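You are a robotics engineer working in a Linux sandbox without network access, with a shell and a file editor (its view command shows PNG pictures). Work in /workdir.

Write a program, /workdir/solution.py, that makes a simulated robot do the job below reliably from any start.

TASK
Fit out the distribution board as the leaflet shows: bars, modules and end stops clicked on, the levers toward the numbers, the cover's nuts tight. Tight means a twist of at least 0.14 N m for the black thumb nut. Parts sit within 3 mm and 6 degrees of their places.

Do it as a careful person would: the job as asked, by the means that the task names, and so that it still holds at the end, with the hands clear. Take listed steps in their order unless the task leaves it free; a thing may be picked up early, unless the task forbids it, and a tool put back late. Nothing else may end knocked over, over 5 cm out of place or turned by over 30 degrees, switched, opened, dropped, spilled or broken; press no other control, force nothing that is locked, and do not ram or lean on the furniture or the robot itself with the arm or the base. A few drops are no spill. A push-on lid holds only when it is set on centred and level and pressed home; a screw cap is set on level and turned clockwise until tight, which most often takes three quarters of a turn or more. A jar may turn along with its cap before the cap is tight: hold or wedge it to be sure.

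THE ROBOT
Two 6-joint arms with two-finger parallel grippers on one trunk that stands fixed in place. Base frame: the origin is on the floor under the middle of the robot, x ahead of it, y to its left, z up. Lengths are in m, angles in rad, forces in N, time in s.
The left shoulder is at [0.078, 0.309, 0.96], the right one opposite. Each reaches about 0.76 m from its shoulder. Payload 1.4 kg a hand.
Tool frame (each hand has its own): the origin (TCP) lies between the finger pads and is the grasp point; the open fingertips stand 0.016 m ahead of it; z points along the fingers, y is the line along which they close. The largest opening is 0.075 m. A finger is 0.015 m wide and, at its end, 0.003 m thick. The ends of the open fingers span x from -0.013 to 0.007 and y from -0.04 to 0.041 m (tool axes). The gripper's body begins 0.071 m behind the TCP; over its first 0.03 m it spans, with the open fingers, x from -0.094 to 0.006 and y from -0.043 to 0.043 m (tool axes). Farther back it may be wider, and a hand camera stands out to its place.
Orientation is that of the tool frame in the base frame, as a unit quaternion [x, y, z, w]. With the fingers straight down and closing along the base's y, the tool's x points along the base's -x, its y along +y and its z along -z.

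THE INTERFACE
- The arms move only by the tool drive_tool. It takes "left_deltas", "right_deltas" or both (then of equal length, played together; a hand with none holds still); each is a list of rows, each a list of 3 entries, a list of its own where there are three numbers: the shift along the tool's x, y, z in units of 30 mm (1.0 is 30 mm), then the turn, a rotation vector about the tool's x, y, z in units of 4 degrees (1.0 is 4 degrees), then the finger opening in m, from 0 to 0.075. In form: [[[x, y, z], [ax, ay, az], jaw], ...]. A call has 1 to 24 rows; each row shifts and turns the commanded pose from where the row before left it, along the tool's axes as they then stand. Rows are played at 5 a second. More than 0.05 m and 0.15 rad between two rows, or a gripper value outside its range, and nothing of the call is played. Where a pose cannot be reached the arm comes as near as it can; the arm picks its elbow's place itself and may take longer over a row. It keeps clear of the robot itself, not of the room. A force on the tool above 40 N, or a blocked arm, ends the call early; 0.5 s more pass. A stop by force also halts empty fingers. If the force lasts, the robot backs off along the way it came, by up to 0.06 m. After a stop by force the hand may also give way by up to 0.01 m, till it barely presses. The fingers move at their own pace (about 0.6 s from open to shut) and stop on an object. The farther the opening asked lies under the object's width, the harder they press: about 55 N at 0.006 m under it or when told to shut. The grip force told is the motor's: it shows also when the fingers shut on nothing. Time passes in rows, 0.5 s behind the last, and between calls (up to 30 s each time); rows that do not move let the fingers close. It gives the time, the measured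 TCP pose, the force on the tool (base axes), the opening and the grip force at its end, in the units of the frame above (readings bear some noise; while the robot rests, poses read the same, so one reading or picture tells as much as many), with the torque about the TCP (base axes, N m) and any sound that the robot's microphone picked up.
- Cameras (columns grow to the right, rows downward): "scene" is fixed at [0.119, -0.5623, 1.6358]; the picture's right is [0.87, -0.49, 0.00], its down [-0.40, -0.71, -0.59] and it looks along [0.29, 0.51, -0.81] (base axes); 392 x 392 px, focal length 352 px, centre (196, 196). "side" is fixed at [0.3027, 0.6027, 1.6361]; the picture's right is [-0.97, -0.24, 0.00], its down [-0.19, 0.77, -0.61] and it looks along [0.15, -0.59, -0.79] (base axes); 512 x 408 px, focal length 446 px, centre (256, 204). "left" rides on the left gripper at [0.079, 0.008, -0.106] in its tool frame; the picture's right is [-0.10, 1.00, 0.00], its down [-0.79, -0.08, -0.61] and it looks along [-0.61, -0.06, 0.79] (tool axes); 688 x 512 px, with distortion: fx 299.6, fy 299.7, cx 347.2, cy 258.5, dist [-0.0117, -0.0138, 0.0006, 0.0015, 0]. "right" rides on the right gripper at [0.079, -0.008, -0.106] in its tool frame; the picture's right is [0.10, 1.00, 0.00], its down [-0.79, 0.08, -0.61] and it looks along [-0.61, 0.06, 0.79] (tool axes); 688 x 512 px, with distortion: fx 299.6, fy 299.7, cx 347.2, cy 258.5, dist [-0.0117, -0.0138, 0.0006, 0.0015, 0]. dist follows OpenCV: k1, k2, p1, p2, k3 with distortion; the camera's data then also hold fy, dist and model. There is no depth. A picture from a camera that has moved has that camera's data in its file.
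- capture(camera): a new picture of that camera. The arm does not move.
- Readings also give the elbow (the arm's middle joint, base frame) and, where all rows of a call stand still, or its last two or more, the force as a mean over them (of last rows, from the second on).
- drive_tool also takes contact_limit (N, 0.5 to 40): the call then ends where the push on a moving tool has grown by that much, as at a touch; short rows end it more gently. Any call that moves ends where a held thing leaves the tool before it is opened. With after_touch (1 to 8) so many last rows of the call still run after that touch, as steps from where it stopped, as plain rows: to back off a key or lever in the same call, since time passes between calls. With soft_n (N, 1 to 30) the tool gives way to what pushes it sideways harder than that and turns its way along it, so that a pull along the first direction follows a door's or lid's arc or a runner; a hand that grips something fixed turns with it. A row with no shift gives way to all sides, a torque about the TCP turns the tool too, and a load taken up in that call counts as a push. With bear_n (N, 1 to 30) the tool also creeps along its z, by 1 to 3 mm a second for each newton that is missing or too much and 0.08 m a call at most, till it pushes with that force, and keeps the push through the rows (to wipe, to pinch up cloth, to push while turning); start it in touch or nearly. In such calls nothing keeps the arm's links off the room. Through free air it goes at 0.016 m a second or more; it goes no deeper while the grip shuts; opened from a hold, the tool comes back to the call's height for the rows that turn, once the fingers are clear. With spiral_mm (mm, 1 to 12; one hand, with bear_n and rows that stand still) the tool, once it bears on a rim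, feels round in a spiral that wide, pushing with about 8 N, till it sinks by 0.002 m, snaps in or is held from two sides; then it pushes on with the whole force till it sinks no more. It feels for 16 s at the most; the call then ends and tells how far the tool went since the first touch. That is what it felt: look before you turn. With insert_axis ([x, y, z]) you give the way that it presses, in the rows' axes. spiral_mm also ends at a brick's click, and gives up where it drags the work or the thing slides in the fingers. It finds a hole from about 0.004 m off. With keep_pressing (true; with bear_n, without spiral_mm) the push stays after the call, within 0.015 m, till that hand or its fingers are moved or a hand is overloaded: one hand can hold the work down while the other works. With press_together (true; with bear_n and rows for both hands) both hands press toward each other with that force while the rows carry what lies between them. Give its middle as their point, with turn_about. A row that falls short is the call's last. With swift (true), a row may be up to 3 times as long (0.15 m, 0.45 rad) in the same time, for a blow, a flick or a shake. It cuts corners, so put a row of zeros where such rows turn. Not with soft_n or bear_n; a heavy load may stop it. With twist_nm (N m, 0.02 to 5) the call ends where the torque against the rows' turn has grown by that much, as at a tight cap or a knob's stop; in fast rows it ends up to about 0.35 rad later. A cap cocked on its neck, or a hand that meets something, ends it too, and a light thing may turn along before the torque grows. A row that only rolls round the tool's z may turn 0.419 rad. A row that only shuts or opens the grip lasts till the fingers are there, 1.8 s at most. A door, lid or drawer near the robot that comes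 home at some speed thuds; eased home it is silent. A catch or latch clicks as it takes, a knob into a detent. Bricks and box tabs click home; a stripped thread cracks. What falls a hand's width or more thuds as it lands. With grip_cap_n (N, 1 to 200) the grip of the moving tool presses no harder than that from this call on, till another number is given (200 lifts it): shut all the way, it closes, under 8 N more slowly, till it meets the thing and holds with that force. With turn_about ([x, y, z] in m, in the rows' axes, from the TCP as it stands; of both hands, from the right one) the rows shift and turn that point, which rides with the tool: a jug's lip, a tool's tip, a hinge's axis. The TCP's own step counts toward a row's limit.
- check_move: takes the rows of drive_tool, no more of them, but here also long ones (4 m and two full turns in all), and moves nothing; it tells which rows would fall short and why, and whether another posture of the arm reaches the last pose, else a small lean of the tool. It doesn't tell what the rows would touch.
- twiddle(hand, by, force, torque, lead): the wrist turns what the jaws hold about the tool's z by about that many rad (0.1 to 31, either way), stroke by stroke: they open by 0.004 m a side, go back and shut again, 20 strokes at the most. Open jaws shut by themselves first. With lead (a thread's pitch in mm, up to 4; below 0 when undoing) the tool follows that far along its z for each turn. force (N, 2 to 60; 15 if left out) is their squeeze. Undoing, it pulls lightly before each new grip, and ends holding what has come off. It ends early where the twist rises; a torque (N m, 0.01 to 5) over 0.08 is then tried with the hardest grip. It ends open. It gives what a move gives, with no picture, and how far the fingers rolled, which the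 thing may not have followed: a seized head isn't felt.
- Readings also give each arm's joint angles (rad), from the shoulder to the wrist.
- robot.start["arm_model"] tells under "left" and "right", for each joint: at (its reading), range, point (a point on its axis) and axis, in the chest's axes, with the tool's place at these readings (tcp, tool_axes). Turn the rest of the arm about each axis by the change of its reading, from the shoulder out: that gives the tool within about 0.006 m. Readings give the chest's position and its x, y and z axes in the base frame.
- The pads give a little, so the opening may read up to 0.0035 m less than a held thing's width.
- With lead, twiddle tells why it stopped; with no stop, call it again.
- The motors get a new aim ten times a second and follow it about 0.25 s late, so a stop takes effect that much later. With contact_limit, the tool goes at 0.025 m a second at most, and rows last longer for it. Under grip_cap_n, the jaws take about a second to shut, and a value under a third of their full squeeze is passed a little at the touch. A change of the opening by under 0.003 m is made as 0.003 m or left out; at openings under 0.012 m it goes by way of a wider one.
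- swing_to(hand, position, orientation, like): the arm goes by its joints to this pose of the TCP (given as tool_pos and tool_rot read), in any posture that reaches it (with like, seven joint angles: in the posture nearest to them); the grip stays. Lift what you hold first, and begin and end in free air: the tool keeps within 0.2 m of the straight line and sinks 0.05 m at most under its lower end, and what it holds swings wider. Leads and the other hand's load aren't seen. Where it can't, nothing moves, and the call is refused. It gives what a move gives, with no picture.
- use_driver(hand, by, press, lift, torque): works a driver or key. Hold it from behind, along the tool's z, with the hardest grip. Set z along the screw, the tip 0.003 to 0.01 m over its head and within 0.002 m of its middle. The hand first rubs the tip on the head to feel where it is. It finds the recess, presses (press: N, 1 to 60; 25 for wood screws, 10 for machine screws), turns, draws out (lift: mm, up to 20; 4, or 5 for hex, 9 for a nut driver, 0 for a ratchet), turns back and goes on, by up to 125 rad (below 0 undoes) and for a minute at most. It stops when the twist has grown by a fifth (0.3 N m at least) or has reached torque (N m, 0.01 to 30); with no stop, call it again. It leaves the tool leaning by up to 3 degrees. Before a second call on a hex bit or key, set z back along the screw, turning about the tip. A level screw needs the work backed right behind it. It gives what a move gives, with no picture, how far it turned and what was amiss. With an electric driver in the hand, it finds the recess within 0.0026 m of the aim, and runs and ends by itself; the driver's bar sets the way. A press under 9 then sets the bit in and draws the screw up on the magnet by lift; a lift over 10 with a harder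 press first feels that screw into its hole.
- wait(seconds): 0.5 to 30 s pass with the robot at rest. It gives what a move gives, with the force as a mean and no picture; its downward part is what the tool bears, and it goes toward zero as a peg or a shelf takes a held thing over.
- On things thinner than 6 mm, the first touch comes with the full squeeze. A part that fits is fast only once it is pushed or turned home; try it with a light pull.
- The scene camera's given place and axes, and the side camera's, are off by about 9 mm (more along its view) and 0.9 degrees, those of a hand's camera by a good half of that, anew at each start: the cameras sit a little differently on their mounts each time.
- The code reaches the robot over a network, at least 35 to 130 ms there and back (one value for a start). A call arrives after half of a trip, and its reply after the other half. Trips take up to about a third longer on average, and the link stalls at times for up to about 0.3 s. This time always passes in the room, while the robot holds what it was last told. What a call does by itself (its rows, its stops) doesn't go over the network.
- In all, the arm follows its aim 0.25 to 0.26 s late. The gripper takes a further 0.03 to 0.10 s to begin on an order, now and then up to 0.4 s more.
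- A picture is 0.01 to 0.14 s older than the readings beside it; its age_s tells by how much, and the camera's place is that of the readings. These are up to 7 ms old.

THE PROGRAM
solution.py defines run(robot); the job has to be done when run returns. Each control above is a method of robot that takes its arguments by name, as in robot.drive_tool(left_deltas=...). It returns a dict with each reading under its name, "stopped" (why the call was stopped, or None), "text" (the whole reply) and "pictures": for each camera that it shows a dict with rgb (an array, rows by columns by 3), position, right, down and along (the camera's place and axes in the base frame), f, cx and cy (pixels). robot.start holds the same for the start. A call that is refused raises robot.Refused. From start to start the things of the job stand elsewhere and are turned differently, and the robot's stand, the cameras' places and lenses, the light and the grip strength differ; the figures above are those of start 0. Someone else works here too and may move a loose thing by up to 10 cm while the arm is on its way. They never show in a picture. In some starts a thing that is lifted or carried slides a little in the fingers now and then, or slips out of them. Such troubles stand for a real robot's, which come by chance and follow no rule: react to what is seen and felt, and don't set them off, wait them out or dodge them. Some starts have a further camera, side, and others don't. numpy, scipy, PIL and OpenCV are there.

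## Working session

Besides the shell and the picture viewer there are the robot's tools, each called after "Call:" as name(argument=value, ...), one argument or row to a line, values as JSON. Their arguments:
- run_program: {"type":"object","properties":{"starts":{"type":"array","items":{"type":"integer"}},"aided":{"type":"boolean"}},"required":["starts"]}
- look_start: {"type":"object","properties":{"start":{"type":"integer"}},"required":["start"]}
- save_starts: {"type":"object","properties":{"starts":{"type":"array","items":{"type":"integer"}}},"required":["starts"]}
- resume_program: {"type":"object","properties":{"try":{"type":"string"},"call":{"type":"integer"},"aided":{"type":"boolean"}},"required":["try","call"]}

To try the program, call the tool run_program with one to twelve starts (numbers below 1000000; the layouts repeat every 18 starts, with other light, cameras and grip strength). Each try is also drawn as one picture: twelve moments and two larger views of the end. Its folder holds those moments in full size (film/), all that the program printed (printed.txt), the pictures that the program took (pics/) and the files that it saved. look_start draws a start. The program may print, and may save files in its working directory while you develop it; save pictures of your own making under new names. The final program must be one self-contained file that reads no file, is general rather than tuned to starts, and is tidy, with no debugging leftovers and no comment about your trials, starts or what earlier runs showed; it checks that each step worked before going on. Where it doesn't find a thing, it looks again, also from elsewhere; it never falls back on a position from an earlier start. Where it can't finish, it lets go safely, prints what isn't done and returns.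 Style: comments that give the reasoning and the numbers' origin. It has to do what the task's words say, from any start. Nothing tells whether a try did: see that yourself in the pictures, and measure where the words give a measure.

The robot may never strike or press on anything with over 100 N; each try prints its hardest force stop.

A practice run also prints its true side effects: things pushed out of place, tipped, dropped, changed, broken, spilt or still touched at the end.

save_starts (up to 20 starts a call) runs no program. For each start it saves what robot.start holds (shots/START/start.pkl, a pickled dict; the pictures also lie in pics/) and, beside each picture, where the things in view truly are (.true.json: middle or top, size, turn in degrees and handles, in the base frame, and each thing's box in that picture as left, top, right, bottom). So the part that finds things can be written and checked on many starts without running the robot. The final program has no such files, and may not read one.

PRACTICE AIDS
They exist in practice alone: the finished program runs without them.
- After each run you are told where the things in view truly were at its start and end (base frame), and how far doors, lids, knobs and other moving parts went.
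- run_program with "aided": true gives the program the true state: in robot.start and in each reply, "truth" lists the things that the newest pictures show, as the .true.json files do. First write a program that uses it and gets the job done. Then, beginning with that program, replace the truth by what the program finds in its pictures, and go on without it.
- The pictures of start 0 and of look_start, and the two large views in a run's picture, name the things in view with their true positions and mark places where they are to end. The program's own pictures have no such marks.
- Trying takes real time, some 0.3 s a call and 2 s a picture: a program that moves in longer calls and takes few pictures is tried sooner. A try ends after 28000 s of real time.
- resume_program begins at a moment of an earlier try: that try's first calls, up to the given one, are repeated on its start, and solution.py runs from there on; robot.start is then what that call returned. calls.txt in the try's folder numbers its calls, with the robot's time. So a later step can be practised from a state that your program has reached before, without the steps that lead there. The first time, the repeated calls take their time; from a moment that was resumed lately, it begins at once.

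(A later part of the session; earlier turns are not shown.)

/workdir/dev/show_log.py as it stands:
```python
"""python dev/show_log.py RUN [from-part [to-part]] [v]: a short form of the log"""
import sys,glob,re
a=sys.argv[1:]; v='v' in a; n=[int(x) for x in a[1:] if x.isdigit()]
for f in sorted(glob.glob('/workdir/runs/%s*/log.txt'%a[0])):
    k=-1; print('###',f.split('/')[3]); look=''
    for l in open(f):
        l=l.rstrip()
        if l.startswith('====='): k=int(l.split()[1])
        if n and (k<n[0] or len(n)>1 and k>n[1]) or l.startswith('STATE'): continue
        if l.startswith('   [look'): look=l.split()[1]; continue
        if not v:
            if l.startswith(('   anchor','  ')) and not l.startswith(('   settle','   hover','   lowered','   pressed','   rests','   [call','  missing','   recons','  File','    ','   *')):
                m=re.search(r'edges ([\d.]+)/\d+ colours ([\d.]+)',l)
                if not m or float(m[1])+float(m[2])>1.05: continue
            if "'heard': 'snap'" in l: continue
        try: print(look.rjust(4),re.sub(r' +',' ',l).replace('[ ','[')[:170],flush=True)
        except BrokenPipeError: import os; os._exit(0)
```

```bash
cd /workdir; grep -n -E '^(=====|[a-z ]+: |GAVE|PLAN|SURVEY)' runs/047_start102/log.txt | cut -c1-150 | sed -n '28,75p'; sed -n '629,660p' runs/047_start102/log.txt | cut -c1-190; sed -n '725,797p' runs/047_start102/log.txt | grep -E 'hover|lowered|pressed|rests|call|look' | cut -c1-170 | head -60
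```

```text
285:PLAN cable entry piR0/14 fiR0/14 0.3 t=447 call 268 cpu 135
298:PLAN cable entry fiR0/14 0.1 t=461 call 280 cpu 136
313:===== 4 main switch
316:PLAN main switch piR40/45 seR50/45 piL20/45 fiL20/45 1.7 t=478 call 294 cpu 139
329:PLAN main switch seR50/45 piL20/45 fiL20/45 1.5 t=494 call 306 cpu 140
337:PLAN main switch piL20/45 fiL20/45 0.3 t=509 call 313 cpu 142
349:PLAN main switch fiL20/45 0.1 t=529 call 325 cpu 143
367:===== 5 leakage breaker
370:PLAN leakage breaker piR0/45 seR0/45 piR30/45 fiR60/45 2.4 t=549 call 341 cpu 145
383:PLAN leakage breaker seR0/45 piR30/45 fiR60/45 2.4 t=565 call 354 cpu 147
391:PLAN leakage breaker piR30/45 fiR60/45 1.4 t=575 call 360 cpu 148
398:leakage breaker: the fingers do not get round the leakage breaker
400:PLAN leakage breaker piR30/45 fiR60/45 1.6 t=585 call 366 cpu 150
405:PLAN leakage breaker piR30/45 fiR60/45 1.6 t=587 call 368 cpu 151
417:PLAN leakage breaker fiR59/45 1.3 t=597 call 378 cpu 153
423:PLAN leakage breaker fiR56/45 1.2 t=608 call 381 cpu 155
441:===== 6 yellow breaker
444:PLAN yellow breaker piL20/45 seL20/45 piR40/45 fiR40/45 2.1 t=628 call 397 cpu 157
456:PLAN yellow breaker seL20/45 piR40/45 fiR40/45 2.0 t=644 call 407 cpu 159
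464:PLAN yellow breaker piR40/45 fiR40/45 1.0 t=654 call 413 cpu 160
477:PLAN yellow breaker fiR40/45 0.9 t=673 call 426 cpu 161
497:===== 7 blue breaker
500:PLAN blue breaker piR40/45 fiR40/45 1.9 t=701 call 447 cpu 165
511:PLAN blue breaker fiR40/45 0.8 t=716 call 459 cpu 166
528:===== 8 blue breaker
531:PLAN blue breaker piR10/45 seR10/45 piR40/45 fiR40/45 2.1 t=736 call 472 cpu 170
540:blue breaker: the blue breaker has slipped from the right hand
541:SURVEY
556:PLAN blue breaker piR10/18 seR10/18 piR40/45 fiR40/45 2.3 t=780 call 503 cpu 190
565:blue breaker: the blue breaker has slipped from the right hand
566:SURVEY
581:PLAN blue breaker piR10/18 seR10/18 piR40/45 fiR40/45 2.7 t=836 call 531 cpu 206
593:PLAN blue breaker seR8/18 piR40/45 fiR40/45 2.6 t=861 call 538 cpu 208
601:PLAN blue breaker piR40/45 fiR40/45 1.4 t=872 call 544 cpu 209
613:PLAN blue breaker fiR39/45 0.8 t=884 call 553 cpu 210
629:===== 9 red breaker
632:PLAN red breaker piR20/45 fiR20/45 1.8 t=903 call 566 cpu 212
644:PLAN red breaker fiR21/45 1.7 t=917 call 575 cpu 213
661:===== 10 green breaker
664:PLAN green breaker piR30/45 fiR30/45 1.3 t=936 call 590 cpu 215
669:green breaker: the green breaker is not where it was
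671:PLAN green breaker piL20/18 seL20/18 piR40/45 fiR40/45 2.5 t=939 call 592 cpu 216
683:PLAN green breaker seL21/18 piR50/45 fiR50/45 2.7 t=955 call 603 cpu 218
691:PLAN green breaker piR50/45 fiR50/45 1.7 t=965 call 609 cpu 219
703:PLAN green breaker fiR50/45 1.0 t=981 call 620 cpu 220
709:PLAN green breaker fiR49/45 1.0 t=987 call 622 cpu 221
717:green breaker: something is in the way of the green breaker
719:PLAN green breaker fiR51/45 1.0 t=998 call 628 cpu 222
===== 9 red breaker
STATE p9 at call 566 t 902.6
STATE a566 at call 566 t 902.6
PLAN red breaker piR20/45 fiR20/45 1.8 t=903 call 566 cpu 212
   anchor 0.79/420 [ 1.061 -0.375  0.127] [ 0.024 -0.056 -0.131]
   [look 569 right]
   locate red breaker edges 0.89/163 colours 0.83 shown 0.99 [-0.1   -0.304 -0.128] [ 0.019 -0.025 -0.17 ]
   anchor 0.76/308 [-0.282 -0.347 -0.209] [ 0.005 -0.017  0.008]
   [look 571 right]
   locate red breaker edges 0.84/163 colours 0.85 shown 0.90 [-0.002 -0.157 -0.083] [-0.055 -0.009 -0.077]
   closed 44.5 on 45.0 miss [ 0.935  0.232 -0.265]
   anchor 0.79/450 [-1.261  0.755  0.823] [0.119 0.087 0.061]
   held red breaker edges 0.86/0 colours 0.86 shown 1.00 [-0.1  0.1 -0.2][-0.1 -0.2 -0.1] wide 0.85 [-0.1  0.1 -0.2][-0.1 -0.3 -0.1]
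   [look 575 right]
STATE a575 at call 575 t 917.3
PLAN red breaker fiR21/45 1.7 t=917 call 575 cpu 213
   anchor 0.71/450 [-0.767  1.94   0.282] [0.145 0.079 0.103]
   held red breaker edges 0.86/0 colours 0.85 shown 1.00 [-0.   0.  -0.2][-0.1 -0.3 -0.1] wide 0.86 [-0.   0.  -0.2][-0.1 -0.3 -0.2]
   [look 577 right]
   * alike red breaker 1.71 yel 1.48 yel 1.07 blu 1.22 blu 1.04 red 1.22 gre 1.22 gre 1.04
   settle 3 [ 0.546 -0.836 -0.351] miss 1.0 room 0.20 [ 4.8 -0.2 -1.6]
   anchor 0.74/436 [-0.002  0.032  0.539] [0.012 0.029 0.052]
   held red breaker edges 0.85/0 colours 0.83 shown 0.93 [ 0.   0.  -0.2][-0.1 -0.2 -0.1] wide 0.84 [ 0.1 -0.  -0.3][-0.1 -0.2 -0.1]
   [look 582 right]
   hover off [ 0.1 -1.7  7.9] turn [-0.3 -0.1 -0. ] F [ 4.4  0.1 -2.4] w 44.5 [ 0.485 -0.069  0.793]
   lowered off [0.2 0.3 1.6] turn [-0.3  0.  -0.1] F [-3.9 -2.3  1.9] w 44.5 [ 0.485 -0.067  0.788] aim [0. 0.]
   [call 587 drive_tool] None {'heard': 'snap'}
   pressed off [ 0.6 -2.  -1.2] turn [-0.7  0.1 -0.2] F [-7.2 -1.5  2. ] w 44.5 [ 0.485 -0.067  0.785] True
   anchor 0.70/450 [ 0.819 -0.021  0.387] [-0.011 -0.087 -0.034]
   [look 590 right]
   locate red breaker edges 0.84/157 colours 0.83 shown 0.74 [ 0.089 -0.039  0.604] [ 0.031 -0.21  -0.15 ]
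   rests [ 0.228 -0.019  0.596] [ 0.03 -0.21 -0.15] 1.67
PLAN green breaker fiR53/45 1.2 t=1000 call 630 cpu 223
   [look 632 right]
   [look 634 right]
   hover off [ 3.5 -0.  12. ] turn [ 1.  -0.4 -0.3] F [-1.6  1.1 -0.7] w 44.4 [ 0.487 -0.085  0.796]
   lowered off [ 1.8  2.8 10.5] turn [ 1.2 -0.2 -0.3] F [ 0.  -4.2  7.5] w 44.4 [ 0.487 -0.085  0.796] aim [0. 0.]
   pressed off [1.1 2.5 9. ] turn [ 1.2  0.1 -0.3] F [ 5.3 -0.8  2.2] w 44.4 [ 0.486 -0.085  0.793] False
   hover off [1.4 1.2 9.4] turn [ 0.8 -0.3  0.2] F [-0.2  0.6 -2. ] w 44.4 [ 0.486 -0.086  0.794]
   lowered off [0.7 2.1 8.3] turn [ 0.8 -0.1  0.1] F [-4.8 -2.7  6.3] w 44.4 [ 0.486 -0.085  0.793] aim [0. 0.]
   pressed off [0.8 1.7 8.7] turn [ 1.   0.  -0.1] F [0.1 0.4 2. ] w 44.4 [ 0.486 -0.085  0.793] False
   [look 649 right]
   hover off [ 1.4 -1.3  9. ] turn [ 0.3 -0.2  0. ] F [-0.2  1.8  0.3] w 44.4 [ 0.486 -0.086  0.794]
   lowered off [0.2 1.8 8.5] turn [0.5 0.  0. ] F [ 0.8 -1.8  6.5] w 44.4 [ 0.486 -0.085  0.794] aim [-0.  -1.5]
   pressed off [0.3 1.9 8.8] turn [ 0.5  0.3 -0.2] F [-0.2 -0.4  2.2] w 44.4 [ 0.486 -0.085  0.793] False
   hover off [ 1.  -0.7  9.1] turn [ 0.4 -0.2  0.2] F [ 2.3 -0.1 -2. ] w 44.4 [ 0.485 -0.086  0.794]
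   lowered off [-0.4  2.   8.4] turn [ 0.6  0.2 -0.1] F [ 0.4 -1.9  6. ] w 44.4 [ 0.485 -0.085  0.794] aim [-0.  -1.5]
   pressed off [-0.2  1.7  8.7] turn [ 0.7  0.4 -0.3] F [ 1.8 -0.3  3.1] w 44.4 [ 0.485 -0.085  0.793] False
   [look 664 right]
   hover off [0.  1.  9.9] turn [ 1.4 -0.2  0.5] F [ 4.6  0.5 -2.2] w 44.4 [ 0.485 -0.086  0.794]
   lowered off [-0.8  2.4  8.2] turn [1.1 0.1 0.2] F [-2.9 -2.   3.9] w 44.4 [ 0.485 -0.085  0.793] aim [-0.  -1.5]
   pressed off [-0.9  2.2  8.4] turn [1.1 0.3 0. ] F [-3.2 -0.4  2.7] w 44.4 [ 0.485 -0.085  0.793] False
   hover off [0.1 0.4 9.2] turn [ 0.9 -0.1  0.4] F [-0.9  1.6 -1.8] w 44.4 [ 0.485 -0.086  0.794]
   lowered off [-0.9  2.7  7.9] turn [ 1.1  0.4 -0.2] F [-3.5 -2.   5.3] w 44.4 [ 0.485 -0.085  0.793] aim [-0.  -1.5]
   pressed off [-1.   2.4  8.2] turn [ 1.1  0.6 -0.3] F [-1.4 -1.1  3.8] w 44.4 [ 0.485 -0.085  0.793] False
   [look 679 right]
   hover off [-0.5 -0.1  8.9] turn [0.9 0.3 0.2] F [ 3.3  0.9 -1.5] w 44.4 [ 0.484 -0.086  0.794]
   lowered off [-1.6  2.2  7.9] turn [ 1.   0.6 -0. ] F [ 3.8 -2.7  6.4] w 44.4 [ 0.485 -0.085  0.793] aim [-0.  -1.5]
   pressed off [-1.7  2.4  8.4] turn [ 1.2  0.9 -0.2] F [ 5.3 -1.2  1.9] w 44.4 [ 0.485 -0.085  0.793] False
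   hover off [-0.8 -0.3  8.8] turn [1.1 0.1 0.1] F [-6.6  1.5 -1.8] w 44.4 [ 0.484 -0.086  0.794]
   lowered off [-2.1  2.2  7.9] turn [1.  0.4 0.1] F [-0.8 -3.6  6.1] w 44.4 [ 0.484 -0.085  0.793] aim [-0.  -1.5]
   pressed off [-1.2  0.9  1.3] turn [0.5 0.2 0.3] F [-5.4 -0.2  1. ] w 44.4 [ 0.485 -0.085  0.786] False
   [look 694 right]
STATE a699 at call 699 t 1078.5
PLAN green breaker fiR51/45 1.1 t=1078 call 699 cpu 226
   [look 701 right]
   [look 706 right]
   hover off [ 0.4 -2.4  8.4] turn [-0.5 -0.2 -0.2] F [-1.9 -0.2 -1.7] w 44.4 [ 0.486 -0.089  0.792]
   lowered off [-0.7  1.2  1.9] turn [-0.2  0.2 -0.1] F [-1.3 -2.7  2.3] w 44.4 [ 0.485 -0.085  0.786] aim [0. 0.]
   [call 712 drive_tool] None {'heard': 'snap'}
   pressed off [-0.6  0.1  0.4] turn [-0.4  0.1  0. ] F [ 0.6 -0.9  0.4] w 44.4 [ 0.485 -0.085  0.785] True
   [look 715 right]
   rests [0.028 0.885 0.539] [ 0.78  -0.132 -0.603] 1.49
```

```bash
cd /workdir; python dev/looks.py 047_start102 577 579 590 592 626 634; cat dev/looks.py
```

```text
"""python dev/looks.py RUN n1 n2 ... : overlays of the believed state on the program's pictures -> tmp/a.png"""
exec(open('/workdir/dev/dv.py').read())
def looks(run):
    f=open(glob.glob('/workdir/runs/%s*/looks.pkl'%run)[0],'rb'); out={}
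    while True:
        try: s=pickle.load(f)
        except EOFError: return out
        out[s['n']]=s
def restore(s):
    v=View(dict(rgb=cv2.imdecode(s['jpg'],1)[...,::-1].copy(),f=s['f'][0],fy=s['f'][1],cx=s['centre'][0]+.5,cy=s['centre'][1]+.5,dist=s['k']),s['T'])
    side=1 if s['arm']=='left' else -1
    v.hand=[Body(sh,T) for sh,T in zip(FINGER_MASKS*2+[PALMS[side],PALMS[-side]],s['hand'])]
    things=[]
    for n,T,fitted,flat in s['things']: t=Thing(KINDS[n],T); t.fitted,t.flat=fitted,flat; things.append(t)
    return v,Thing(BASE_KIND,s['base']),things
if __name__=='__main__':
    L=looks(sys.argv[1]); ims=[]; plain='p' in sys.argv; zoom='z' in sys.argv
    for n in [int(a) for a in sys.argv[2:] if a.isdigit()]:
        v,base,things=restore(L[n])
        if plain: im=cv2.resize(v.rgb[::-1,::-1,::-1],None,fx=2 if zoom else 1,fy=2 if zoom else 1,interpolation=cv2.INTER_CUBIC)
        else: im=overlay(v,[base]+things,[],TABLE,s=2 if zoom else 1,full=True)
        if zoom: im=np.ascontiguousarray(im[256:768,344:1032])
        cv2.putText(im,str(n),(3,16),0,0.6,(0,255,255),2); ims.append(im)
    cv2.imwrite('/workdir/tmp/a.png',grid(ims,min(2,len(ims))))Traceback (most recent call last):
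  File "/workdir/dev/looks.py", line 19, in <module>
    v,base,things=restore(L[n])
                          ~^^^
KeyError: 579
```

```bash
cd /workdir; python dev/looks.py 047_start102 590 622 632 701 715 732; grep -n -A14 SURVEY runs/047_start102/log.txt | grep -E 'green|SURVEY|blue br|missing' | cut -c1-150
```

```text
2:SURVEY
5-  blue breaker [0.429 0.222 0.778] 1.60
6-  green breaker [ 0.45  -0.28   0.778] 1.56
8-  green breaker [0.555 0.231 0.778] 1.52
10-  blue breaker [ 0.552 -0.227  0.778] 1.48
13-  green bar [ 0.364 -0.178  0.751] 1.43
42:SURVEY
45-  blue breaker [0.429 0.222 0.778] 1.59
46-  green breaker [ 0.45  -0.28   0.778] 1.63
48-  green breaker [0.556 0.23  0.778] 1.51
50-  blue breaker [ 0.552 -0.227  0.778] 1.52
51-  green bar [ 0.364 -0.178  0.751] 1.45
190:SURVEY
193-  blue breaker [0.429 0.222 0.778] 1.58
194-  green breaker [ 0.45  -0.28   0.778] 1.63
196-  green breaker [0.556 0.231 0.778] 1.49
198-  blue breaker [ 0.552 -0.228  0.778] 1.53
541:SURVEY
544-  green breaker [ 0.45  -0.28   0.778] 1.62
545-  green breaker [0.555 0.23  0.778] 1.55
552-  blue breaker [ 0.539 -0.223  0.778] 1.56
554-  missing []
566:SURVEY
569-  green breaker [ 0.45  -0.28   0.778] 1.54
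570-  green breaker [0.556 0.231 0.778] 1.56
577-  blue breaker [ 0.548 -0.22   0.778] 1.36
579-  missing []
```

View /workdir/tmp/a.png

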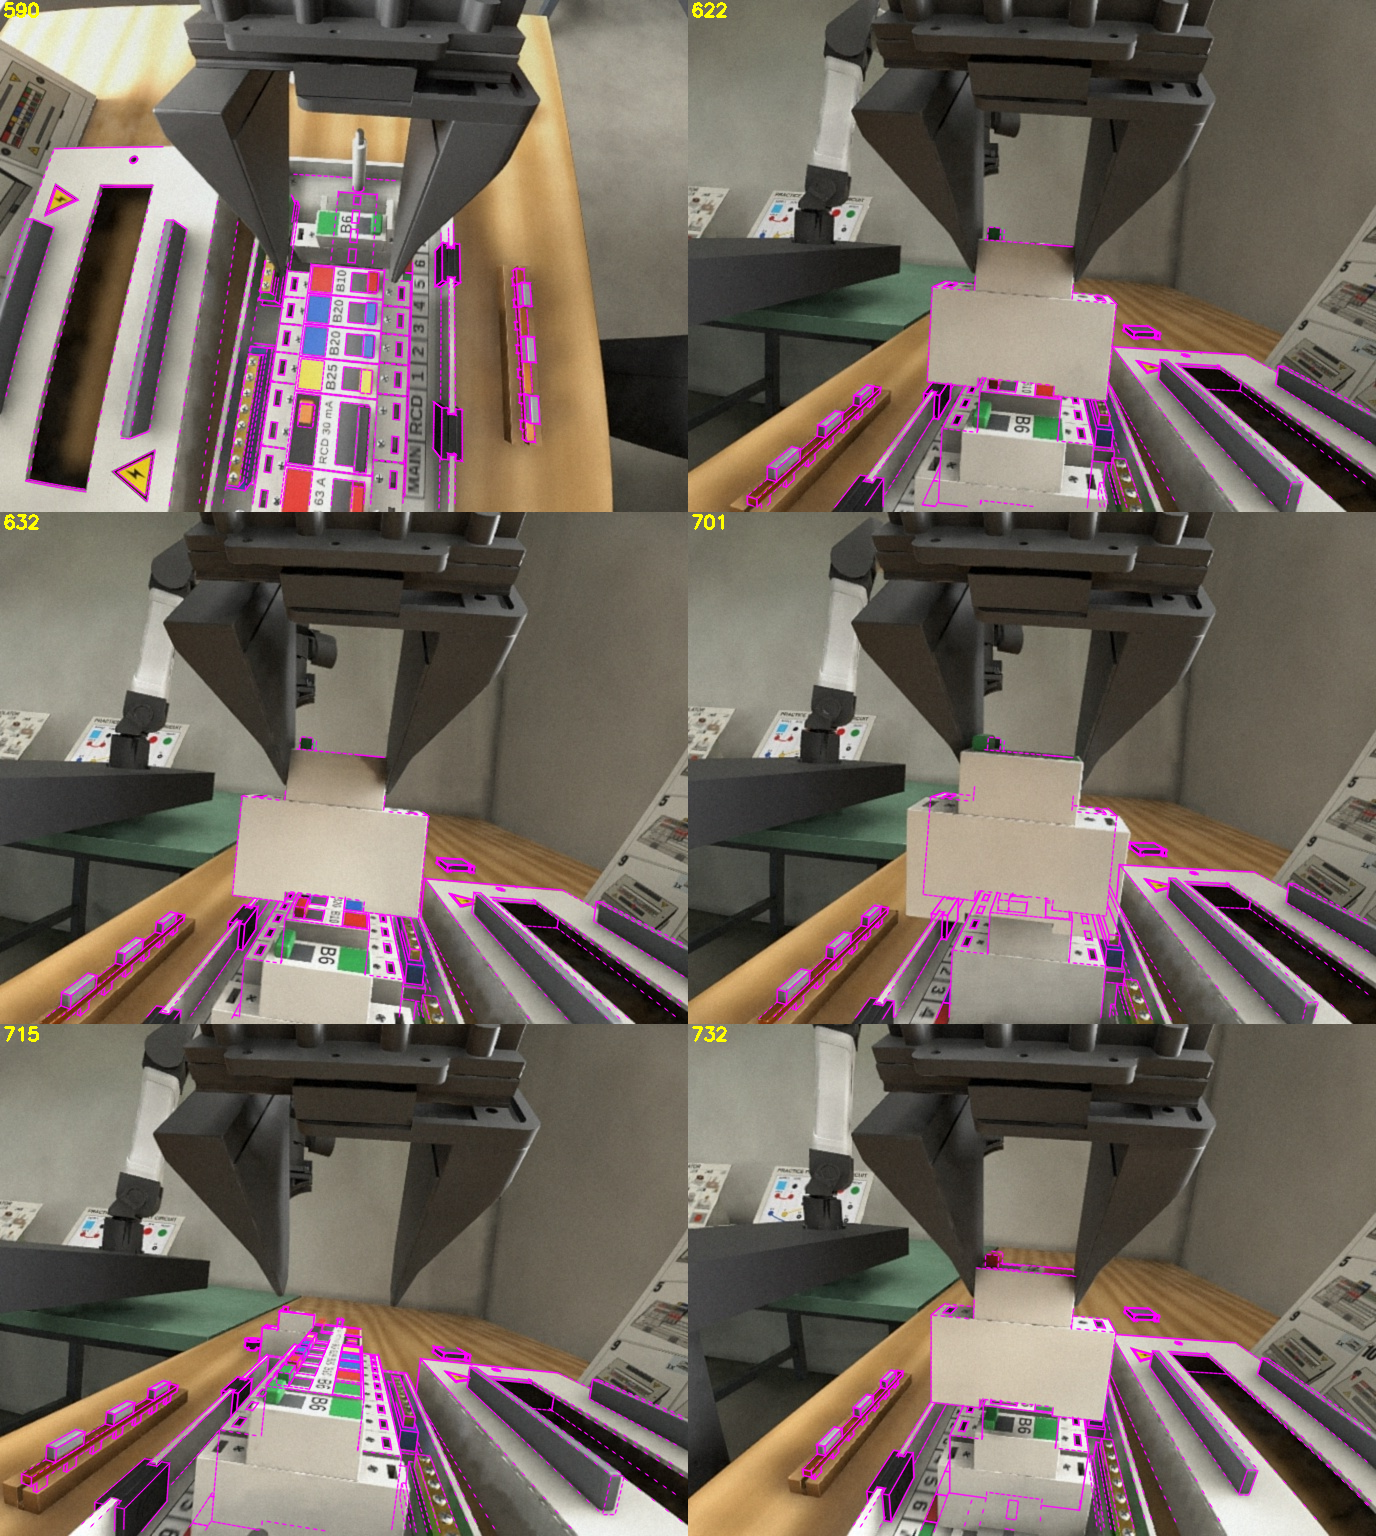

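```bash
cd /workdir; sed -n '528,628p' runs/047_start102/log.txt | grep -E 'look|PLAN|closed|held|call|rests|:' | cut -c1-150; python dev/looks.py 047_start102 553 566 569 575 577 582
```

```text
STATE p8 at call 472 t 735.8
STATE a472 at call 472 t 735.8
PLAN blue breaker piR10/45 seR10/45 piR40/45 fiR40/45 2.1 t=736 call 472 cpu 170
   [look 474 right]
   [look 476 right]
   closed 44.5 on 45.0 miss [0.79  0.794 0.849]
   [call 482 drive_tool] stopped in row 8 (right hand): the held thing left the tool; the commanded pose is now the measured one {'stopped in row 8 (r
blue breaker: the blue breaker has slipped from the right hand
STATE a503 at call 503 t 779.6
PLAN blue breaker piR10/18 seR10/18 piR40/45 fiR40/45 2.3 t=780 call 503 cpu 190
   [look 505 right]
   [look 507 right]
   closed 17.2 on 17.6 miss [-0.352  0.439 -0.083]
   [call 510 drive_tool] stopped in row 8 (right hand): the held thing left the tool; the commanded pose is now the measured one {'stopped in row 8 (r
blue breaker: the blue breaker has slipped from the right hand
STATE a531 at call 531 t 836.2
PLAN blue breaker piR10/18 seR10/18 piR40/45 fiR40/45 2.7 t=836 call 531 cpu 206
   [look 533 right]
   [look 535 right]
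   closed 17.4 on 17.6 miss [ 1.27  -0.526  2.   ]
   held blue breaker edges 0.63/0 colours 0.56 shown 1.00 [-0.8  0.1 -0.2][-0.1 -2.3  0. ] wide 0.65 [-0.8  0.  -0.5][-0.8 -3.  -0.3]
   [look 538 right]
STATE a538 at call 538 t 861.0
PLAN blue breaker seR8/18 piR40/45 fiR40/45 2.6 t=861 call 538 cpu 208
   held blue breaker edges 0.60/0 colours 0.26 shown 1.00 [-0.9 -0.1  0.1][-0.1 -1.8  0. ] wide 0.64 [-1.1 -0.   0.8][-0.3 -1.7  0.1]
   [look 540 right]
   [look 544 right]
STATE a544 at call 544 t 872.4
PLAN blue breaker piR40/45 fiR40/45 1.4 t=872 call 544 cpu 209
   [look 546 right]
   [look 548 right]
   closed 44.5 on 45.0 miss [0.194 0.104 0.244]
   held blue breaker edges 0.52/0 colours 0.64 shown 1.00 [ 0.1 -0.  -0.2][ 0.  -0.4  0.1] wide 0.52 [ 0.1 -0.  -0.2][ 0.3 -0.4  0.3]
   [look 553 right]
STATE a553 at call 553 t 884.0
PLAN blue breaker fiR39/45 0.8 t=884 call 553 cpu 210
   held blue breaker edges 0.77/0 colours 0.90 shown 1.00 [ 0.1 -0.1 -0.1][ 0.1 -0.1  0.1] wide 0.77 [ 0.2 -0.1 -0.2][ 0.3 -0.1  0.3]
   [look 555 right]
   held blue breaker edges 0.67/0 colours 0.89 shown 1.00 [ 0.3 -0.1 -0.2][ 0.  -0.2  0.1] wide 0.68 [ 0.5 -0.1 -0.4][ 0.3 -0.5  0.6]
   [look 559 right]
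   [call 563 drive_tool] None {'heard': 'snap'}
   [look 566 right]
   rests [0.016 0.621 0.393] [-0.083 -0.119 -0.497] 1.63
```

View /workdir/tmp/a.png

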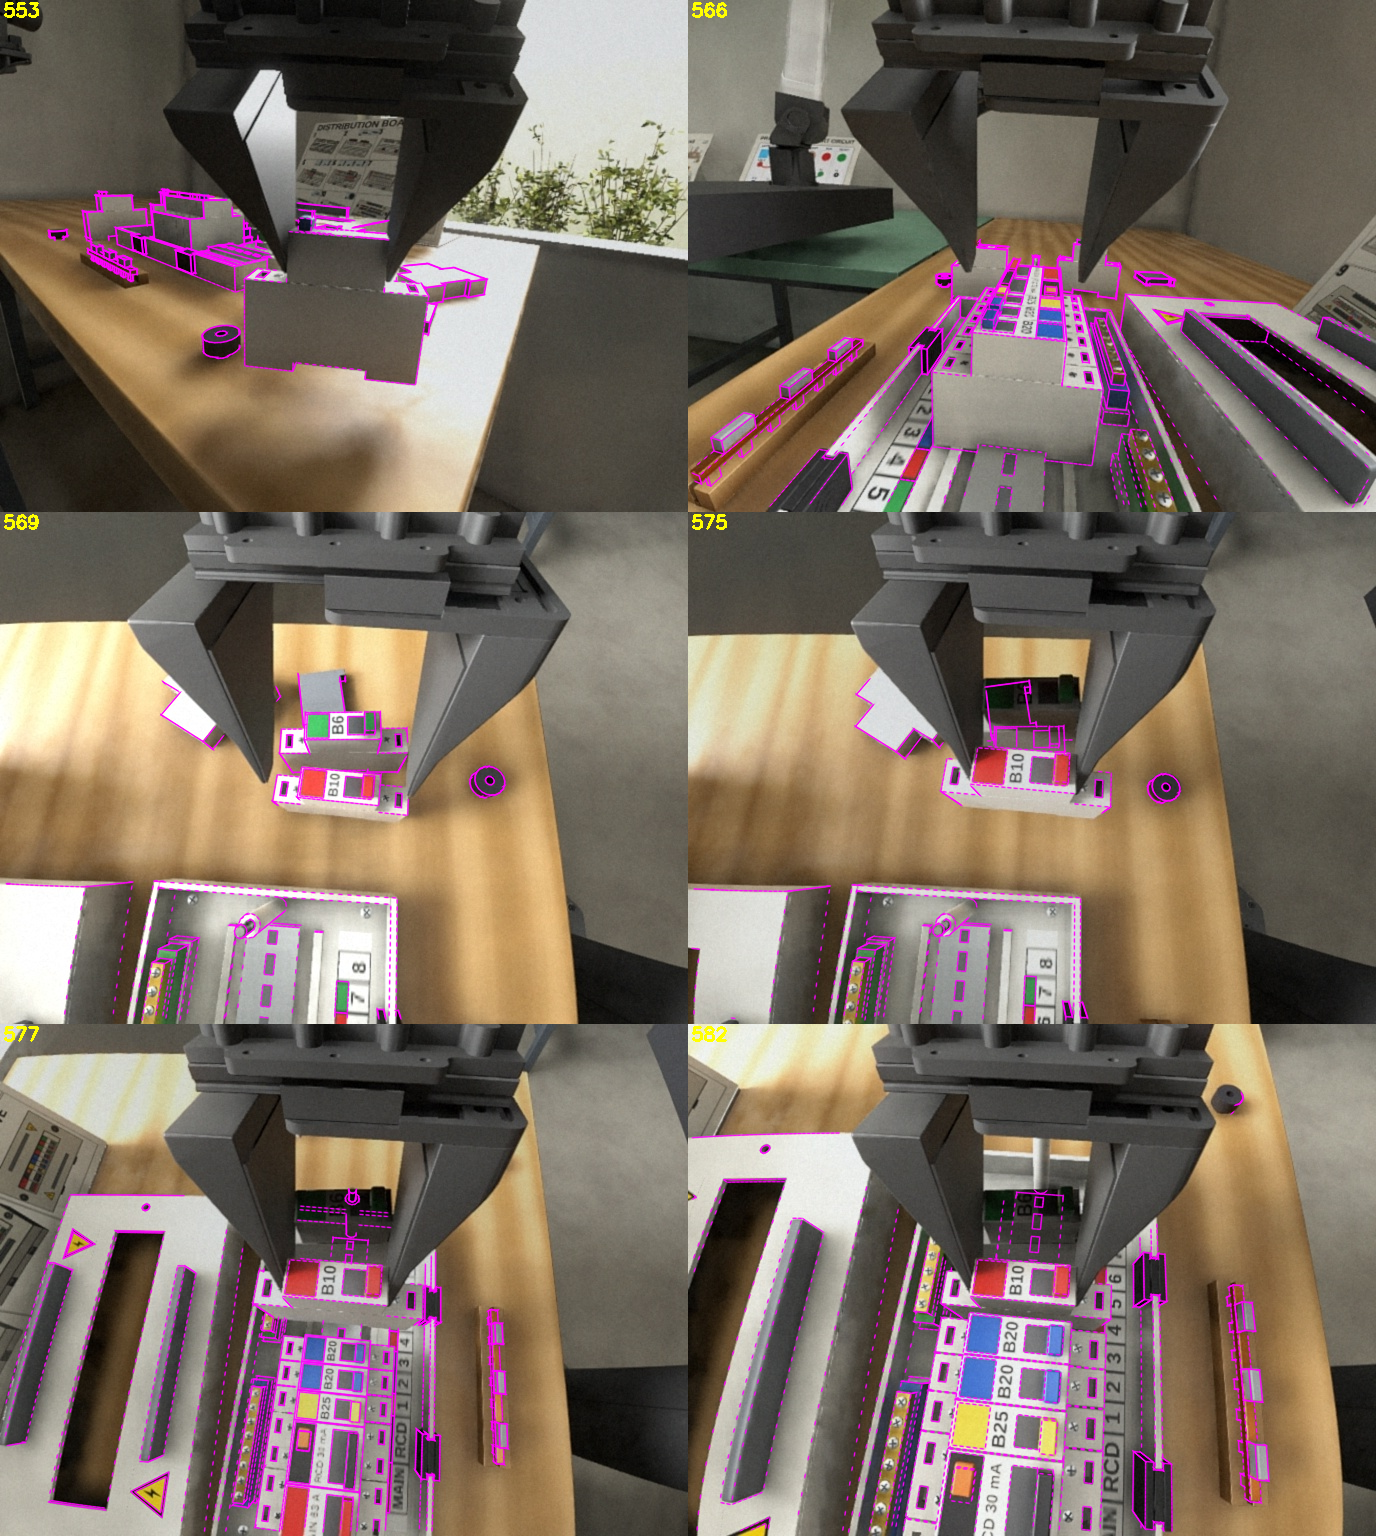

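```bash
cd /workdir; python dev/show_log.py 047_start107 6 7 v | grep -v -E 'settle|anchor|alike' | cut -c1-170 | head -70
```

```text
### 047_start107
     ===== 6 yellow breaker
     PLAN yellow breaker piL20/45 seL20/45 piR40/45 fiR40/45 2.1 t=426 call 277 cpu 111
 280  locate yellow breaker edges 0.71/253 colours 0.44 shown 1.00 [0.441 -0.439 -0.266] [-0.017 0.032 -0.052]
 282  locate yellow breaker edges 0.70/231 colours 0.32 shown 0.97 [-0.46 0.128 -0.163] [-0.007 0.004 -0.14 ]
 282  closed 44.6 on 45.0 miss [-0.205 -0.688 -0.363]
 282  held yellow breaker edges 0.66/0 colours 0.25 shown 1.00 [-0.9 -0.1 -0.1][0.1 -0.1 -0. ] wide 0.66 [-1.1 -0. 0.1][0.2 0. 0. ]
 286 PLAN yellow breaker seL20/45 piR40/45 fiR40/45 2.0 t=441 call 286 cpu 113
 286  [call 287 drive_tool] stopped in row 10 (left hand): the held thing left the tool; the commanded pose is now the measured one {'stopped in row 10 (left hand)': 'the
 286 yellow breaker: the yellow breaker has slipped from the left hand
 286 SURVEY
 286  cover [0.67 -0.02 0.77] 1.71
 286  green breaker [0.436 -0.284 0.778] 1.66
 286  blue breaker [0.54 -0.328 0.778] 1.74
 286  blue breaker [0.432 0.258 0.778] 1.54
 286  red breaker [0.473 -0.235 0.778] 1.56
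 286  green breaker [0.593 0.234 0.778] 1.46
 286  red breaker [0.396 0.178 0.778] 1.44
 286  busbar [0.389 0.45 0.743] 1.55
 286  blank module [0.34 -0.353 0.749] 1.83
 286  end stop [0.592 0.355 0.745] 1.75
 286  end stop [0.585 -0.22 0.745] 1.57
 286  thumb nut [0.336 -0.275 0.747] 1.60
 286  thumb nut [0.32 0.336 0.747] 1.58
 286  missing ['yellow breaker']
 286 SURVEY
 286  cover [0.67 -0.021 0.77 ] 1.60
 286  green breaker [0.436 -0.283 0.778] 1.58
 286  blue breaker [0.54 -0.328 0.778] 1.53
 286  blue breaker [0.432 0.258 0.778] 1.54
 286  red breaker [0.473 -0.234 0.778] 1.42
 286  green breaker [0.593 0.234 0.778] 1.58
 286  red breaker [0.396 0.178 0.778] 1.44
 286  busbar [0.39 0.449 0.743] 1.56
 286  blank module [0.34 -0.354 0.749] 1.81
 286  end stop [0.592 0.355 0.745] 1.77
 286  end stop [0.585 -0.221 0.745] 1.61
 286  thumb nut [0.337 -0.276 0.747] 1.60
 286  thumb nut [0.321 0.336 0.747] 1.56
 286  yellow breaker [0.517 -0.174 0.828] PROPPED 1.00
 286  missing []
 286 PLAN yellow breaker piR56/45 seR60/45 piR40/45 fiR40/45 3.5 t=516 call 327 cpu 169
 329  locate yellow breaker edges 0.29/250 colours 0.55 shown 1.00 [1.848 4.565 0.559] [0.056 -4.244 1.494]
 329  locate yellow breaker edges 0.22/248 colours 0.55 shown 1.00 [2.107 0.696 -2.812] [-9.272 -7.818 -1.101]
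 329 yellow breaker: the yellow breaker is not where it was
 329 SURVEY
 329  cover [0.67 -0.021 0.77 ] 1.54
 329  green breaker [0.435 -0.283 0.778] 1.55
 329  blue breaker [0.539 -0.328 0.778] 1.42
 329  blue breaker [0.433 0.258 0.778] 1.59
 329  red breaker [0.473 -0.235 0.778] 1.49
 329  green breaker [0.593 0.234 0.778] 1.57
 329  red breaker [0.396 0.178 0.778] 1.41
 329  busbar [0.389 0.45 0.743] 1.55
 329  blank module [0.34 -0.353 0.749] 1.80
 329  end stop [0.591 0.355 0.745] 1.73
 329  end stop [0.585 -0.221 0.745] 1.62
 329  thumb nut [0.336 -0.275 0.747] 1.54
 329  thumb nut [0.321 0.336 0.747] 1.54
 329  yellow breaker [0.819 0.153 0.749] 1.51
 329  missing []
 329 yellow breaker: there is no way to bring the yellow breaker to its seat
 329 SURVEY
 329  cover [0.67 -0.02 0.77] 1.67
 329  green breaker [0.436 -0.283 0.778] 1.56
 329  blue breaker [0.54 -0.328 0.778] 1.52
 329  blue breaker [0.432 0.258 0.778] 1.55
 329  red breaker [0.473 -0.234 0.778] 1.55
 329  green breaker [0.593 0.234 0.778] 1.57
 329  red breaker [0.396 0.178 0.778] 1.42
```

```bash
cd /workdir; grep -n -E '^(=====|[a-z ]+: |GAVE|PLAN|SURVEY)' runs/047_start109/log.txt | cut -c1-150 | head -120; cat tmp/d5.py
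```

```text
1:SURVEY
23:===== 0 blue bar
26:PLAN blue bar piL0/22 ofL47/22 taR49/12 fiR40/12 2.3 t=28 call 29 cpu 51
38:PLAN blue bar ofL46/22 taR49/12 fiR40/12 2.2 t=66 call 36 cpu 55
53:PLAN blue bar fiR40/12 0.9 t=88 call 49 cpu 58
70:===== 1 green bar
73:PLAN green bar piR10/12 fiR10/12 0.5 t=110 call 65 cpu 62
85:PLAN green bar fiR10/12 0.5 t=122 call 72 cpu 67
101:===== 2 cable entry
104:PLAN cable entry drL45/0! inf t=146 call 87 cpu 70
113:cable entry: the cable entry is not where it was
115:PLAN cable entry drR0/0! inf t=167 call 98 cpu 73
124:cable entry: the cable entry is not where it was
125:SURVEY
146:PLAN cable entry drL35/0! inf t=213 call 127 cpu 92
155:cable entry: the cable entry is not where it was
157:PLAN cable entry piR10/22 ofR86/22 taL79/32 ofL56/32 taR65/14 fiR20/14 4.4 t=245 call 136 cpu 94
169:PLAN cable entry seR10/22 piL20/32 ofL30/32 taR82/14 fiR20/14 4.1 t=260 call 146 cpu 97
177:PLAN cable entry piL20/32 ofL30/32 taR82/14 fiR20/14 3.5 t=270 call 152 cpu 99
189:PLAN cable entry ofL31/32 taR82/14 fiR20/14 2.3 t=291 call 162 cpu 101
204:PLAN cable entry fiR18/14 0.3 t=314 call 175 cpu 102
238:===== 3 cable entry
240:SURVEY
260:PLAN cable entry drL35/0! inf t=389 call 236 cpu 116
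269:cable entry: the cable entry is not where it was
270:SURVEY
290:PLAN cable entry drL20/0! inf t=439 call 264 cpu 125
300:cable entry: the cable entry is not where it was
301:SURVEY
321:PLAN cable entry piL40/14 fiL40/14 1.4 t=490 call 294 cpu 135
333:PLAN cable entry fiL40/14 0.7 t=508 call 302 cpu 136
349:===== 4 main switch
352:PLAN main switch drL50/0! inf t=529 call 318 cpu 137
362:main switch: the main switch is not where it was
364:SURVEY
383:PLAN main switch drL50/0! inf t=582 call 350 cpu 151
393:main switch: the main switch is not where it was
394:SURVEY
413:PLAN main switch drL50/0! inf t=641 call 381 cpu 165
422:main switch: the main switch is not where it was
423:SURVEY
442:PLAN main switch drL45/0! inf t=701 call 411 cpu 181
452:PLAN main switch piL40/46 ofL55/46 taR48/36 fiR20/36 3.1 t=735 call 421 cpu 183
463:PLAN main switch ofL40/46 taR59/36 fiR10/36 2.0 t=747 call 430 cpu 185
478:PLAN main switch fiR10/36 0.1 t=771 call 445 cpu 187
494:===== 5 leakage breaker
497:PLAN leakage breaker piR10/45 seR10/45 piR30/45 fiR60/45 2.5 t=790 call 457 cpu 190
509:PLAN leakage breaker seR10/45 piR30/45 fiR60/45 2.4 t=803 call 468 cpu 192
517:PLAN leakage breaker piR30/45 fiR60/45 1.4 t=817 call 475 cpu 194
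529:PLAN leakage breaker fiR60/45 1.3 t=827 call 483 cpu 196
550:===== 6 yellow breaker
553:PLAN yellow breaker piL20/18 seL20/18 piR40/45 fiR40/45 2.3 t=862 call 505 cpu 199
565:PLAN yellow breaker seL19/18 piR40/45 fiR40/45 2.0 t=877 call 514 cpu 201
573:PLAN yellow breaker piR40/45 fiR40/45 1.0 t=887 call 520 cpu 202
586:PLAN yellow breaker fiR40/45 0.9 t=904 call 533 cpu 203
602:===== 7 blue breaker
605:PLAN blue breaker piL10/45 seL10/45 piR40/45 fiR40/45 2.0 t=923 call 546 cpu 206
618:PLAN blue breaker seL10/45 piR40/45 fiR40/45 2.0 t=941 call 559 cpu 208
626:PLAN blue breaker piR40/45 fiR40/45 1.0 t=950 call 565 cpu 209
638:PLAN blue breaker fiR40/45 0.9 t=965 call 575 cpu 210
645:PLAN blue breaker fiR40/45 0.9 t=969 call 577 cpu 211
662:===== 8 blue breaker
665:PLAN blue breaker piR20/45 seR20/45 piR20/45 fiR20/45 2.2 t=988 call 593 cpu 214
678:PLAN blue breaker seR20/45 piR20/45 fiR20/45 2.2 t=1004 call 605 cpu 215
686:PLAN blue breaker piR20/45 fiR20/45 1.1 t=1013 call 611 cpu 216
698:PLAN blue breaker fiR20/45 1.1 t=1022 call 620 cpu 217
715:===== 9 red breaker
718:PLAN red breaker piR10/45 fiR10/45 1.1 t=1043 call 635 cpu 219
730:PLAN red breaker fiR10/45 1.0 t=1054 call 646 cpu 220
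747:===== 10 green breaker
750:PLAN green breaker piR20/45 fiR20/45 0.6 t=1074 call 662 cpu 222
762:PLAN green breaker fiR20/45 0.6 t=1084 call 672 cpu 223
780:===== 11 red breaker
783:PLAN red breaker piR40/45 fiR40/45 1.0 t=1104 call 688 cpu 224
795:PLAN red breaker fiR40/45 0.8 t=1118 call 699 cpu 226
812:===== 12 green breaker
815:PLAN green breaker piL10/18 seL10/18 piR10/45 fiR10/45 1.5 t=1137 call 712 cpu 228
827:PLAN green breaker seL9/18 piR10/45 fiR10/45 1.3 t=1151 call 720 cpu 230
829:green breaker: the green breaker has slipped from the left hand
830:SURVEY
841:PLAN green breaker piL10/18 seL10/18 piR10/45 fiR10/45 1.7 t=1180 call 742 cpu 235
853:PLAN green breaker seL10/18 piR10/45 fiR10/45 1.3 t=1193 call 750 cpu 237
857:green breaker: the green breaker does not get down to the table
859:PLAN green breaker seL10/18 piR10/45 fiR10/45 1.5 t=1203 call 754 cpu 238
868:PLAN green breaker piR10/45 fiR10/45 0.4 t=1209 call 760 cpu 239
880:PLAN green breaker fiR10/45 0.2 t=1228 call 773 cpu 241
898:===== 13 blank module
901:PLAN blank module piR20/46 seR20/46 piR50/45 fiR40/45 2.5 t=1255 call 790 cpu 243
908:blank module: the fingers do not get round the blank module
910:PLAN blank module piR20/46 seR20/46 piR50/45 fiR40/45 2.8 t=1266 call 796 cpu 245
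917:blank module: the fingers do not get round the blank module
919:PLAN blank module piR20/46 seR20/46 piR50/45 fiR40/45 2.7 t=1273 call 802 cpu 247
926:blank module: the fingers do not get round the blank module
927:SURVEY
937:PLAN blank module piR30/46 seR30/46 piR50/45 fiR40/45 2.8 t=1306 call 828 cpu 255
945:blank module: the fingers do not get round the blank module
947:PLAN blank module piR30/46 seR30/46 piR50/45 fiR40/45 2.8 t=1326 call 837 cpu 257
954:blank module: the fingers do not get round the blank module
956:PLAN blank module piR20/46 seR20/46 piR50/45 fiR40/45 3.4 t=1335 call 843 cpu 259
963:blank module: the fingers do not get round the blank module
964:SURVEY
974:PLAN blank module piR20/46 seR20/46 piR50/45 fiR40/45 3.5 t=1370 call 869 cpu 278
981:blank module: the fingers do not get round the blank module
983:PLAN blank module piR20/46 seR20/46 piR50/45 fiR40/45 2.8 t=1396 call 875 cpu 280
990:blank module: the fingers do not get round the blank module
992:PLAN blank module piR20/46 seR20/46 piR50/45 fiR40/45 2.6 t=1403 call 881 cpu 282
999:blank module: the fingers do not get round the blank module
1000:GAVE UP blank module
exec(open('dev/head.txt').read())
def draw(sc,extra=(),name='tmp/a.png'):
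    im=np.full((900,1500,3),230,'u1')
    def px(p): return (int(750-p[1]*1200),int(1000-p[0]*1200))
    for b in sc.others(None):
        cv2.polylines(im,[np.array([px(p) for p in footprint(b)])],True,(0,0,0),1)
        if hasattr(b,'kind'): cv2.putText(im,b.kind.name[:9],px(b.middle()),0,0.4,(200,0,0))
    for b in extra: cv2.polylines(im,[np.array([px(p) for p in footprint(b)])],True,(0,0,255),1)
    for s in (1,-1): cv2.circle(im,px(shoulder(s)),int(.56*1200),(0,160,0))
    cv2.imwrite(name,im)
if __name__=='__main__':
  for a in ('a176','a207'):
    sc,_=offline(f'runs/041_start5/{a}.state',5); t=[t for t in sc.things if t.kind.name=='cable entry' and not t.fitted][0]; P=Planner(sc,t)
    print(t.T.round(3),t.flat,t.middle()); print(np.isfinite(P.starts()[0]).sum(),len(P.slides()),np.array(P.slides()).round(3)[:40].T); d=P.drag(); print(d and (d.T[:3,3]-t.T[:3,3])); b=blocker_of(sc,t); print(b and b.kind.name)
    draw(sc,hand_at(-1,t.T@d.grasp,0)+[Body(t.shape,d.T)] if d else [],f'tmp/{a}.png')
  cv2.imwrite('tmp/a.png',np.hstack([cv2.imread(f'tmp/{a}.png')[100:800,700:] for a in ('a176','a207')]))
```

```bash
cd /workdir; sed -n '104,124p;352,362p;901,945p' runs/047_start109/log.txt | grep -v -E '^  [a-z]' | cut -c1-170; python dev/looks.py 047_start109 $(sed -n '104,113p;352,362p;901,908p' runs/047_start109/log.txt | grep -o -E 'look [0-9]+' | cut -d' ' -f2)
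```

```text
PLAN cable entry drL45/0! inf t=146 call 87 cpu 70
   anchor 0.00/0 [0. 0. 0.] [0. 0. 0.]
   [look 90 left]
   locate cable entry edges 0.95/84 colours 0.90 shown 1.00 [-1.142 -0.651 -1.686] [ 0.043  0.148 -1.038]
   anchor 0.00/0 [0. 0. 0.] [0. 0. 0.]
   [look 97 left]
   locate cable entry edges 0.04/96 colours 0.00 shown 0.98 [-3.827  0.67  -0.026] [ 0.002  0.003 -8.346]
   locate cable entry edges 0.03/95 colours 0.00 shown 0.96 [-0.786 -0.17  -0.058] [-0.     0.007 -0.539]
   locate cable entry edges 0.04/96 colours 0.00 shown 0.98 [-3.827  0.67  -0.026] [ 0.002  0.003 -8.346]
cable entry: the cable entry is not where it was
STATE a98 at call 98 t 167.4
PLAN cable entry drR0/0! inf t=167 call 98 cpu 73
   anchor 0.72/422 [-0.453  1.358 -0.404] [-0.077  0.036  0.207]
   [look 101 right]
   locate cable entry edges 0.66/90 colours 0.85 shown 0.77 [-0.231  0.33   0.072] [0.003 0.025 1.134]
   anchor 0.78/450 [-0.247 -0.158  0.236] [-0.047 -0.053  0.031]
   [look 106 right]
   locate cable entry edges 0.13/121 colours 0.01 shown 0.94 [22.575 -6.91  -0.005] [ 0.001 -0.001 -0.437]
   locate cable entry edges 0.07/109 colours 0.00 shown 0.98 [ 5.113 -0.029 -0.009] [ 0.001 -0.001  1.986]
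   locate cable entry edges 0.13/121 colours 0.01 shown 0.94 [22.575 -6.91  -0.005] [ 0.001 -0.001 -0.437]
cable entry: the cable entry is not where it was
PLAN main switch drL50/0! inf t=529 call 318 cpu 137
   anchor 0.00/0 [0. 0. 0.] [0. 0. 0.]
   [look 321 left]
   locate main switch edges 0.85/197 colours 0.97 shown 0.98 [ 0.821  2.8   -1.078] [0.056 0.063 0.365]
   settle 3 [-0.333 -1.17  -0.382] miss 1.2 room 0.35 [-6.9 -0.3  0.7]
   anchor 0.00/0 [0. 0. 0.] [0. 0. 0.]
   [look 329 left]
   locate main switch edges 0.09/253 colours 0.00 shown 0.99 [ 3.729 -0.71   0.063] [ 0.    -0.008 10.777]
   locate main switch edges 0.07/252 colours 0.00 shown 0.99 [0.421 0.425 0.14 ] [ 0.005 -0.015  2.446]
   locate main switch edges 0.09/253 colours 0.00 shown 0.99 [ 3.729 -0.71   0.063] [ 0.    -0.008 10.777]
main switch: the main switch is not where it was
PLAN blank module piR20/46 seR20/46 piR50/45 fiR40/45 2.5 t=1255 call 790 cpu 243
   anchor 0.66/379 [ 0.018 -0.473 -1.612] [-0.145  0.166 -0.027]
   [look 792 right]
   locate blank module edges 0.86/163 colours 0.85 shown 1.00 [-0.071 -0.924 -0.46 ] [ 0.07   0.077 -0.33 ]
   anchor 0.63/352 [ 0.048 -0.1   -0.031] [-0.008  0.039  0.006]
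   [look 794 right]
   locate blank module edges 0.80/148 colours 0.79 shown 0.92 [ 0.665  0.402 -0.226] [0.038 0.018 0.051]
blank module: the fingers do not get round the blank module
STATE a796 at call 796 t 1266.5
PLAN blank module piR20/46 seR20/46 piR50/45 fiR40/45 2.8 t=1266 call 796 cpu 245
   anchor 0.60/372 [1.026 0.141 0.712] [ 0.074 -0.004 -0.042]
   [look 798 right]
   locate blank module edges 0.84/163 colours 0.85 shown 0.99 [ 3.303 -0.671  0.309] [-0.011 -0.08  -0.929]
   anchor 0.59/411 [-0.457 -0.    -0.383] [-0.019 -0.003  0.033]
   [look 800 right]
   locate blank module edges 0.83/147 colours 0.85 shown 0.92 [-0.088  0.65  -0.174] [ 0.011  0.026 -0.042]
blank module: the fingers do not get round the blank module
STATE a802 at call 802 t 1273.4
PLAN blank module piR20/46 seR20/46 piR50/45 fiR40/45 2.7 t=1273 call 802 cpu 247
   anchor 0.63/393 [ 0.271 -0.046  0.204] [0.01  0.012 0.015]
   [look 804 right]
   locate blank module edges 0.86/162 colours 0.85 shown 0.99 [ 1.038 -0.65   0.119] [-0.013 -0.028 -0.276]
   anchor 0.58/408 [-0.644  0.09  -0.37 ] [-0.032 -0.002  0.045]
   [look 806 right]
   locate blank module edges 0.79/148 colours 0.78 shown 0.92 [-0.351  0.886 -0.24 ] [0.01  0.045 0.048]
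blank module: the fingers do not get round the blank module
SURVEY
STATE a828 at call 828 t 1306.2
PLAN blank module piR30/46 seR30/46 piR50/45 fiR40/45 2.8 t=1306 call 828 cpu 255
   anchor 0.72/74 [-0.303  0.006 -0.349] [-0.041  0.022  0.089]
   [look 830 right]
   locate blank module edges 0.91/106 colours 0.97 shown 0.72 [ 0.728  0.926 -1.231] [0.027 0.219 0.06 ]
   settle 3 [3.363 1.467 4.828] miss 3.9 room 0.39 [ 2.5 -0.3 -0.4]
   anchor 0.76/29 [-0.344  0.138 -0.106] [-0.028 -0.03   0.006]
   [look 835 right]
   locate blank module edges 0.86/168 colours 0.95 shown 1.00 [ 0.012  0.609 -0.297] [-0.03  -0.039 -0.101]
blank module: the fingers do not get round the blank module
```

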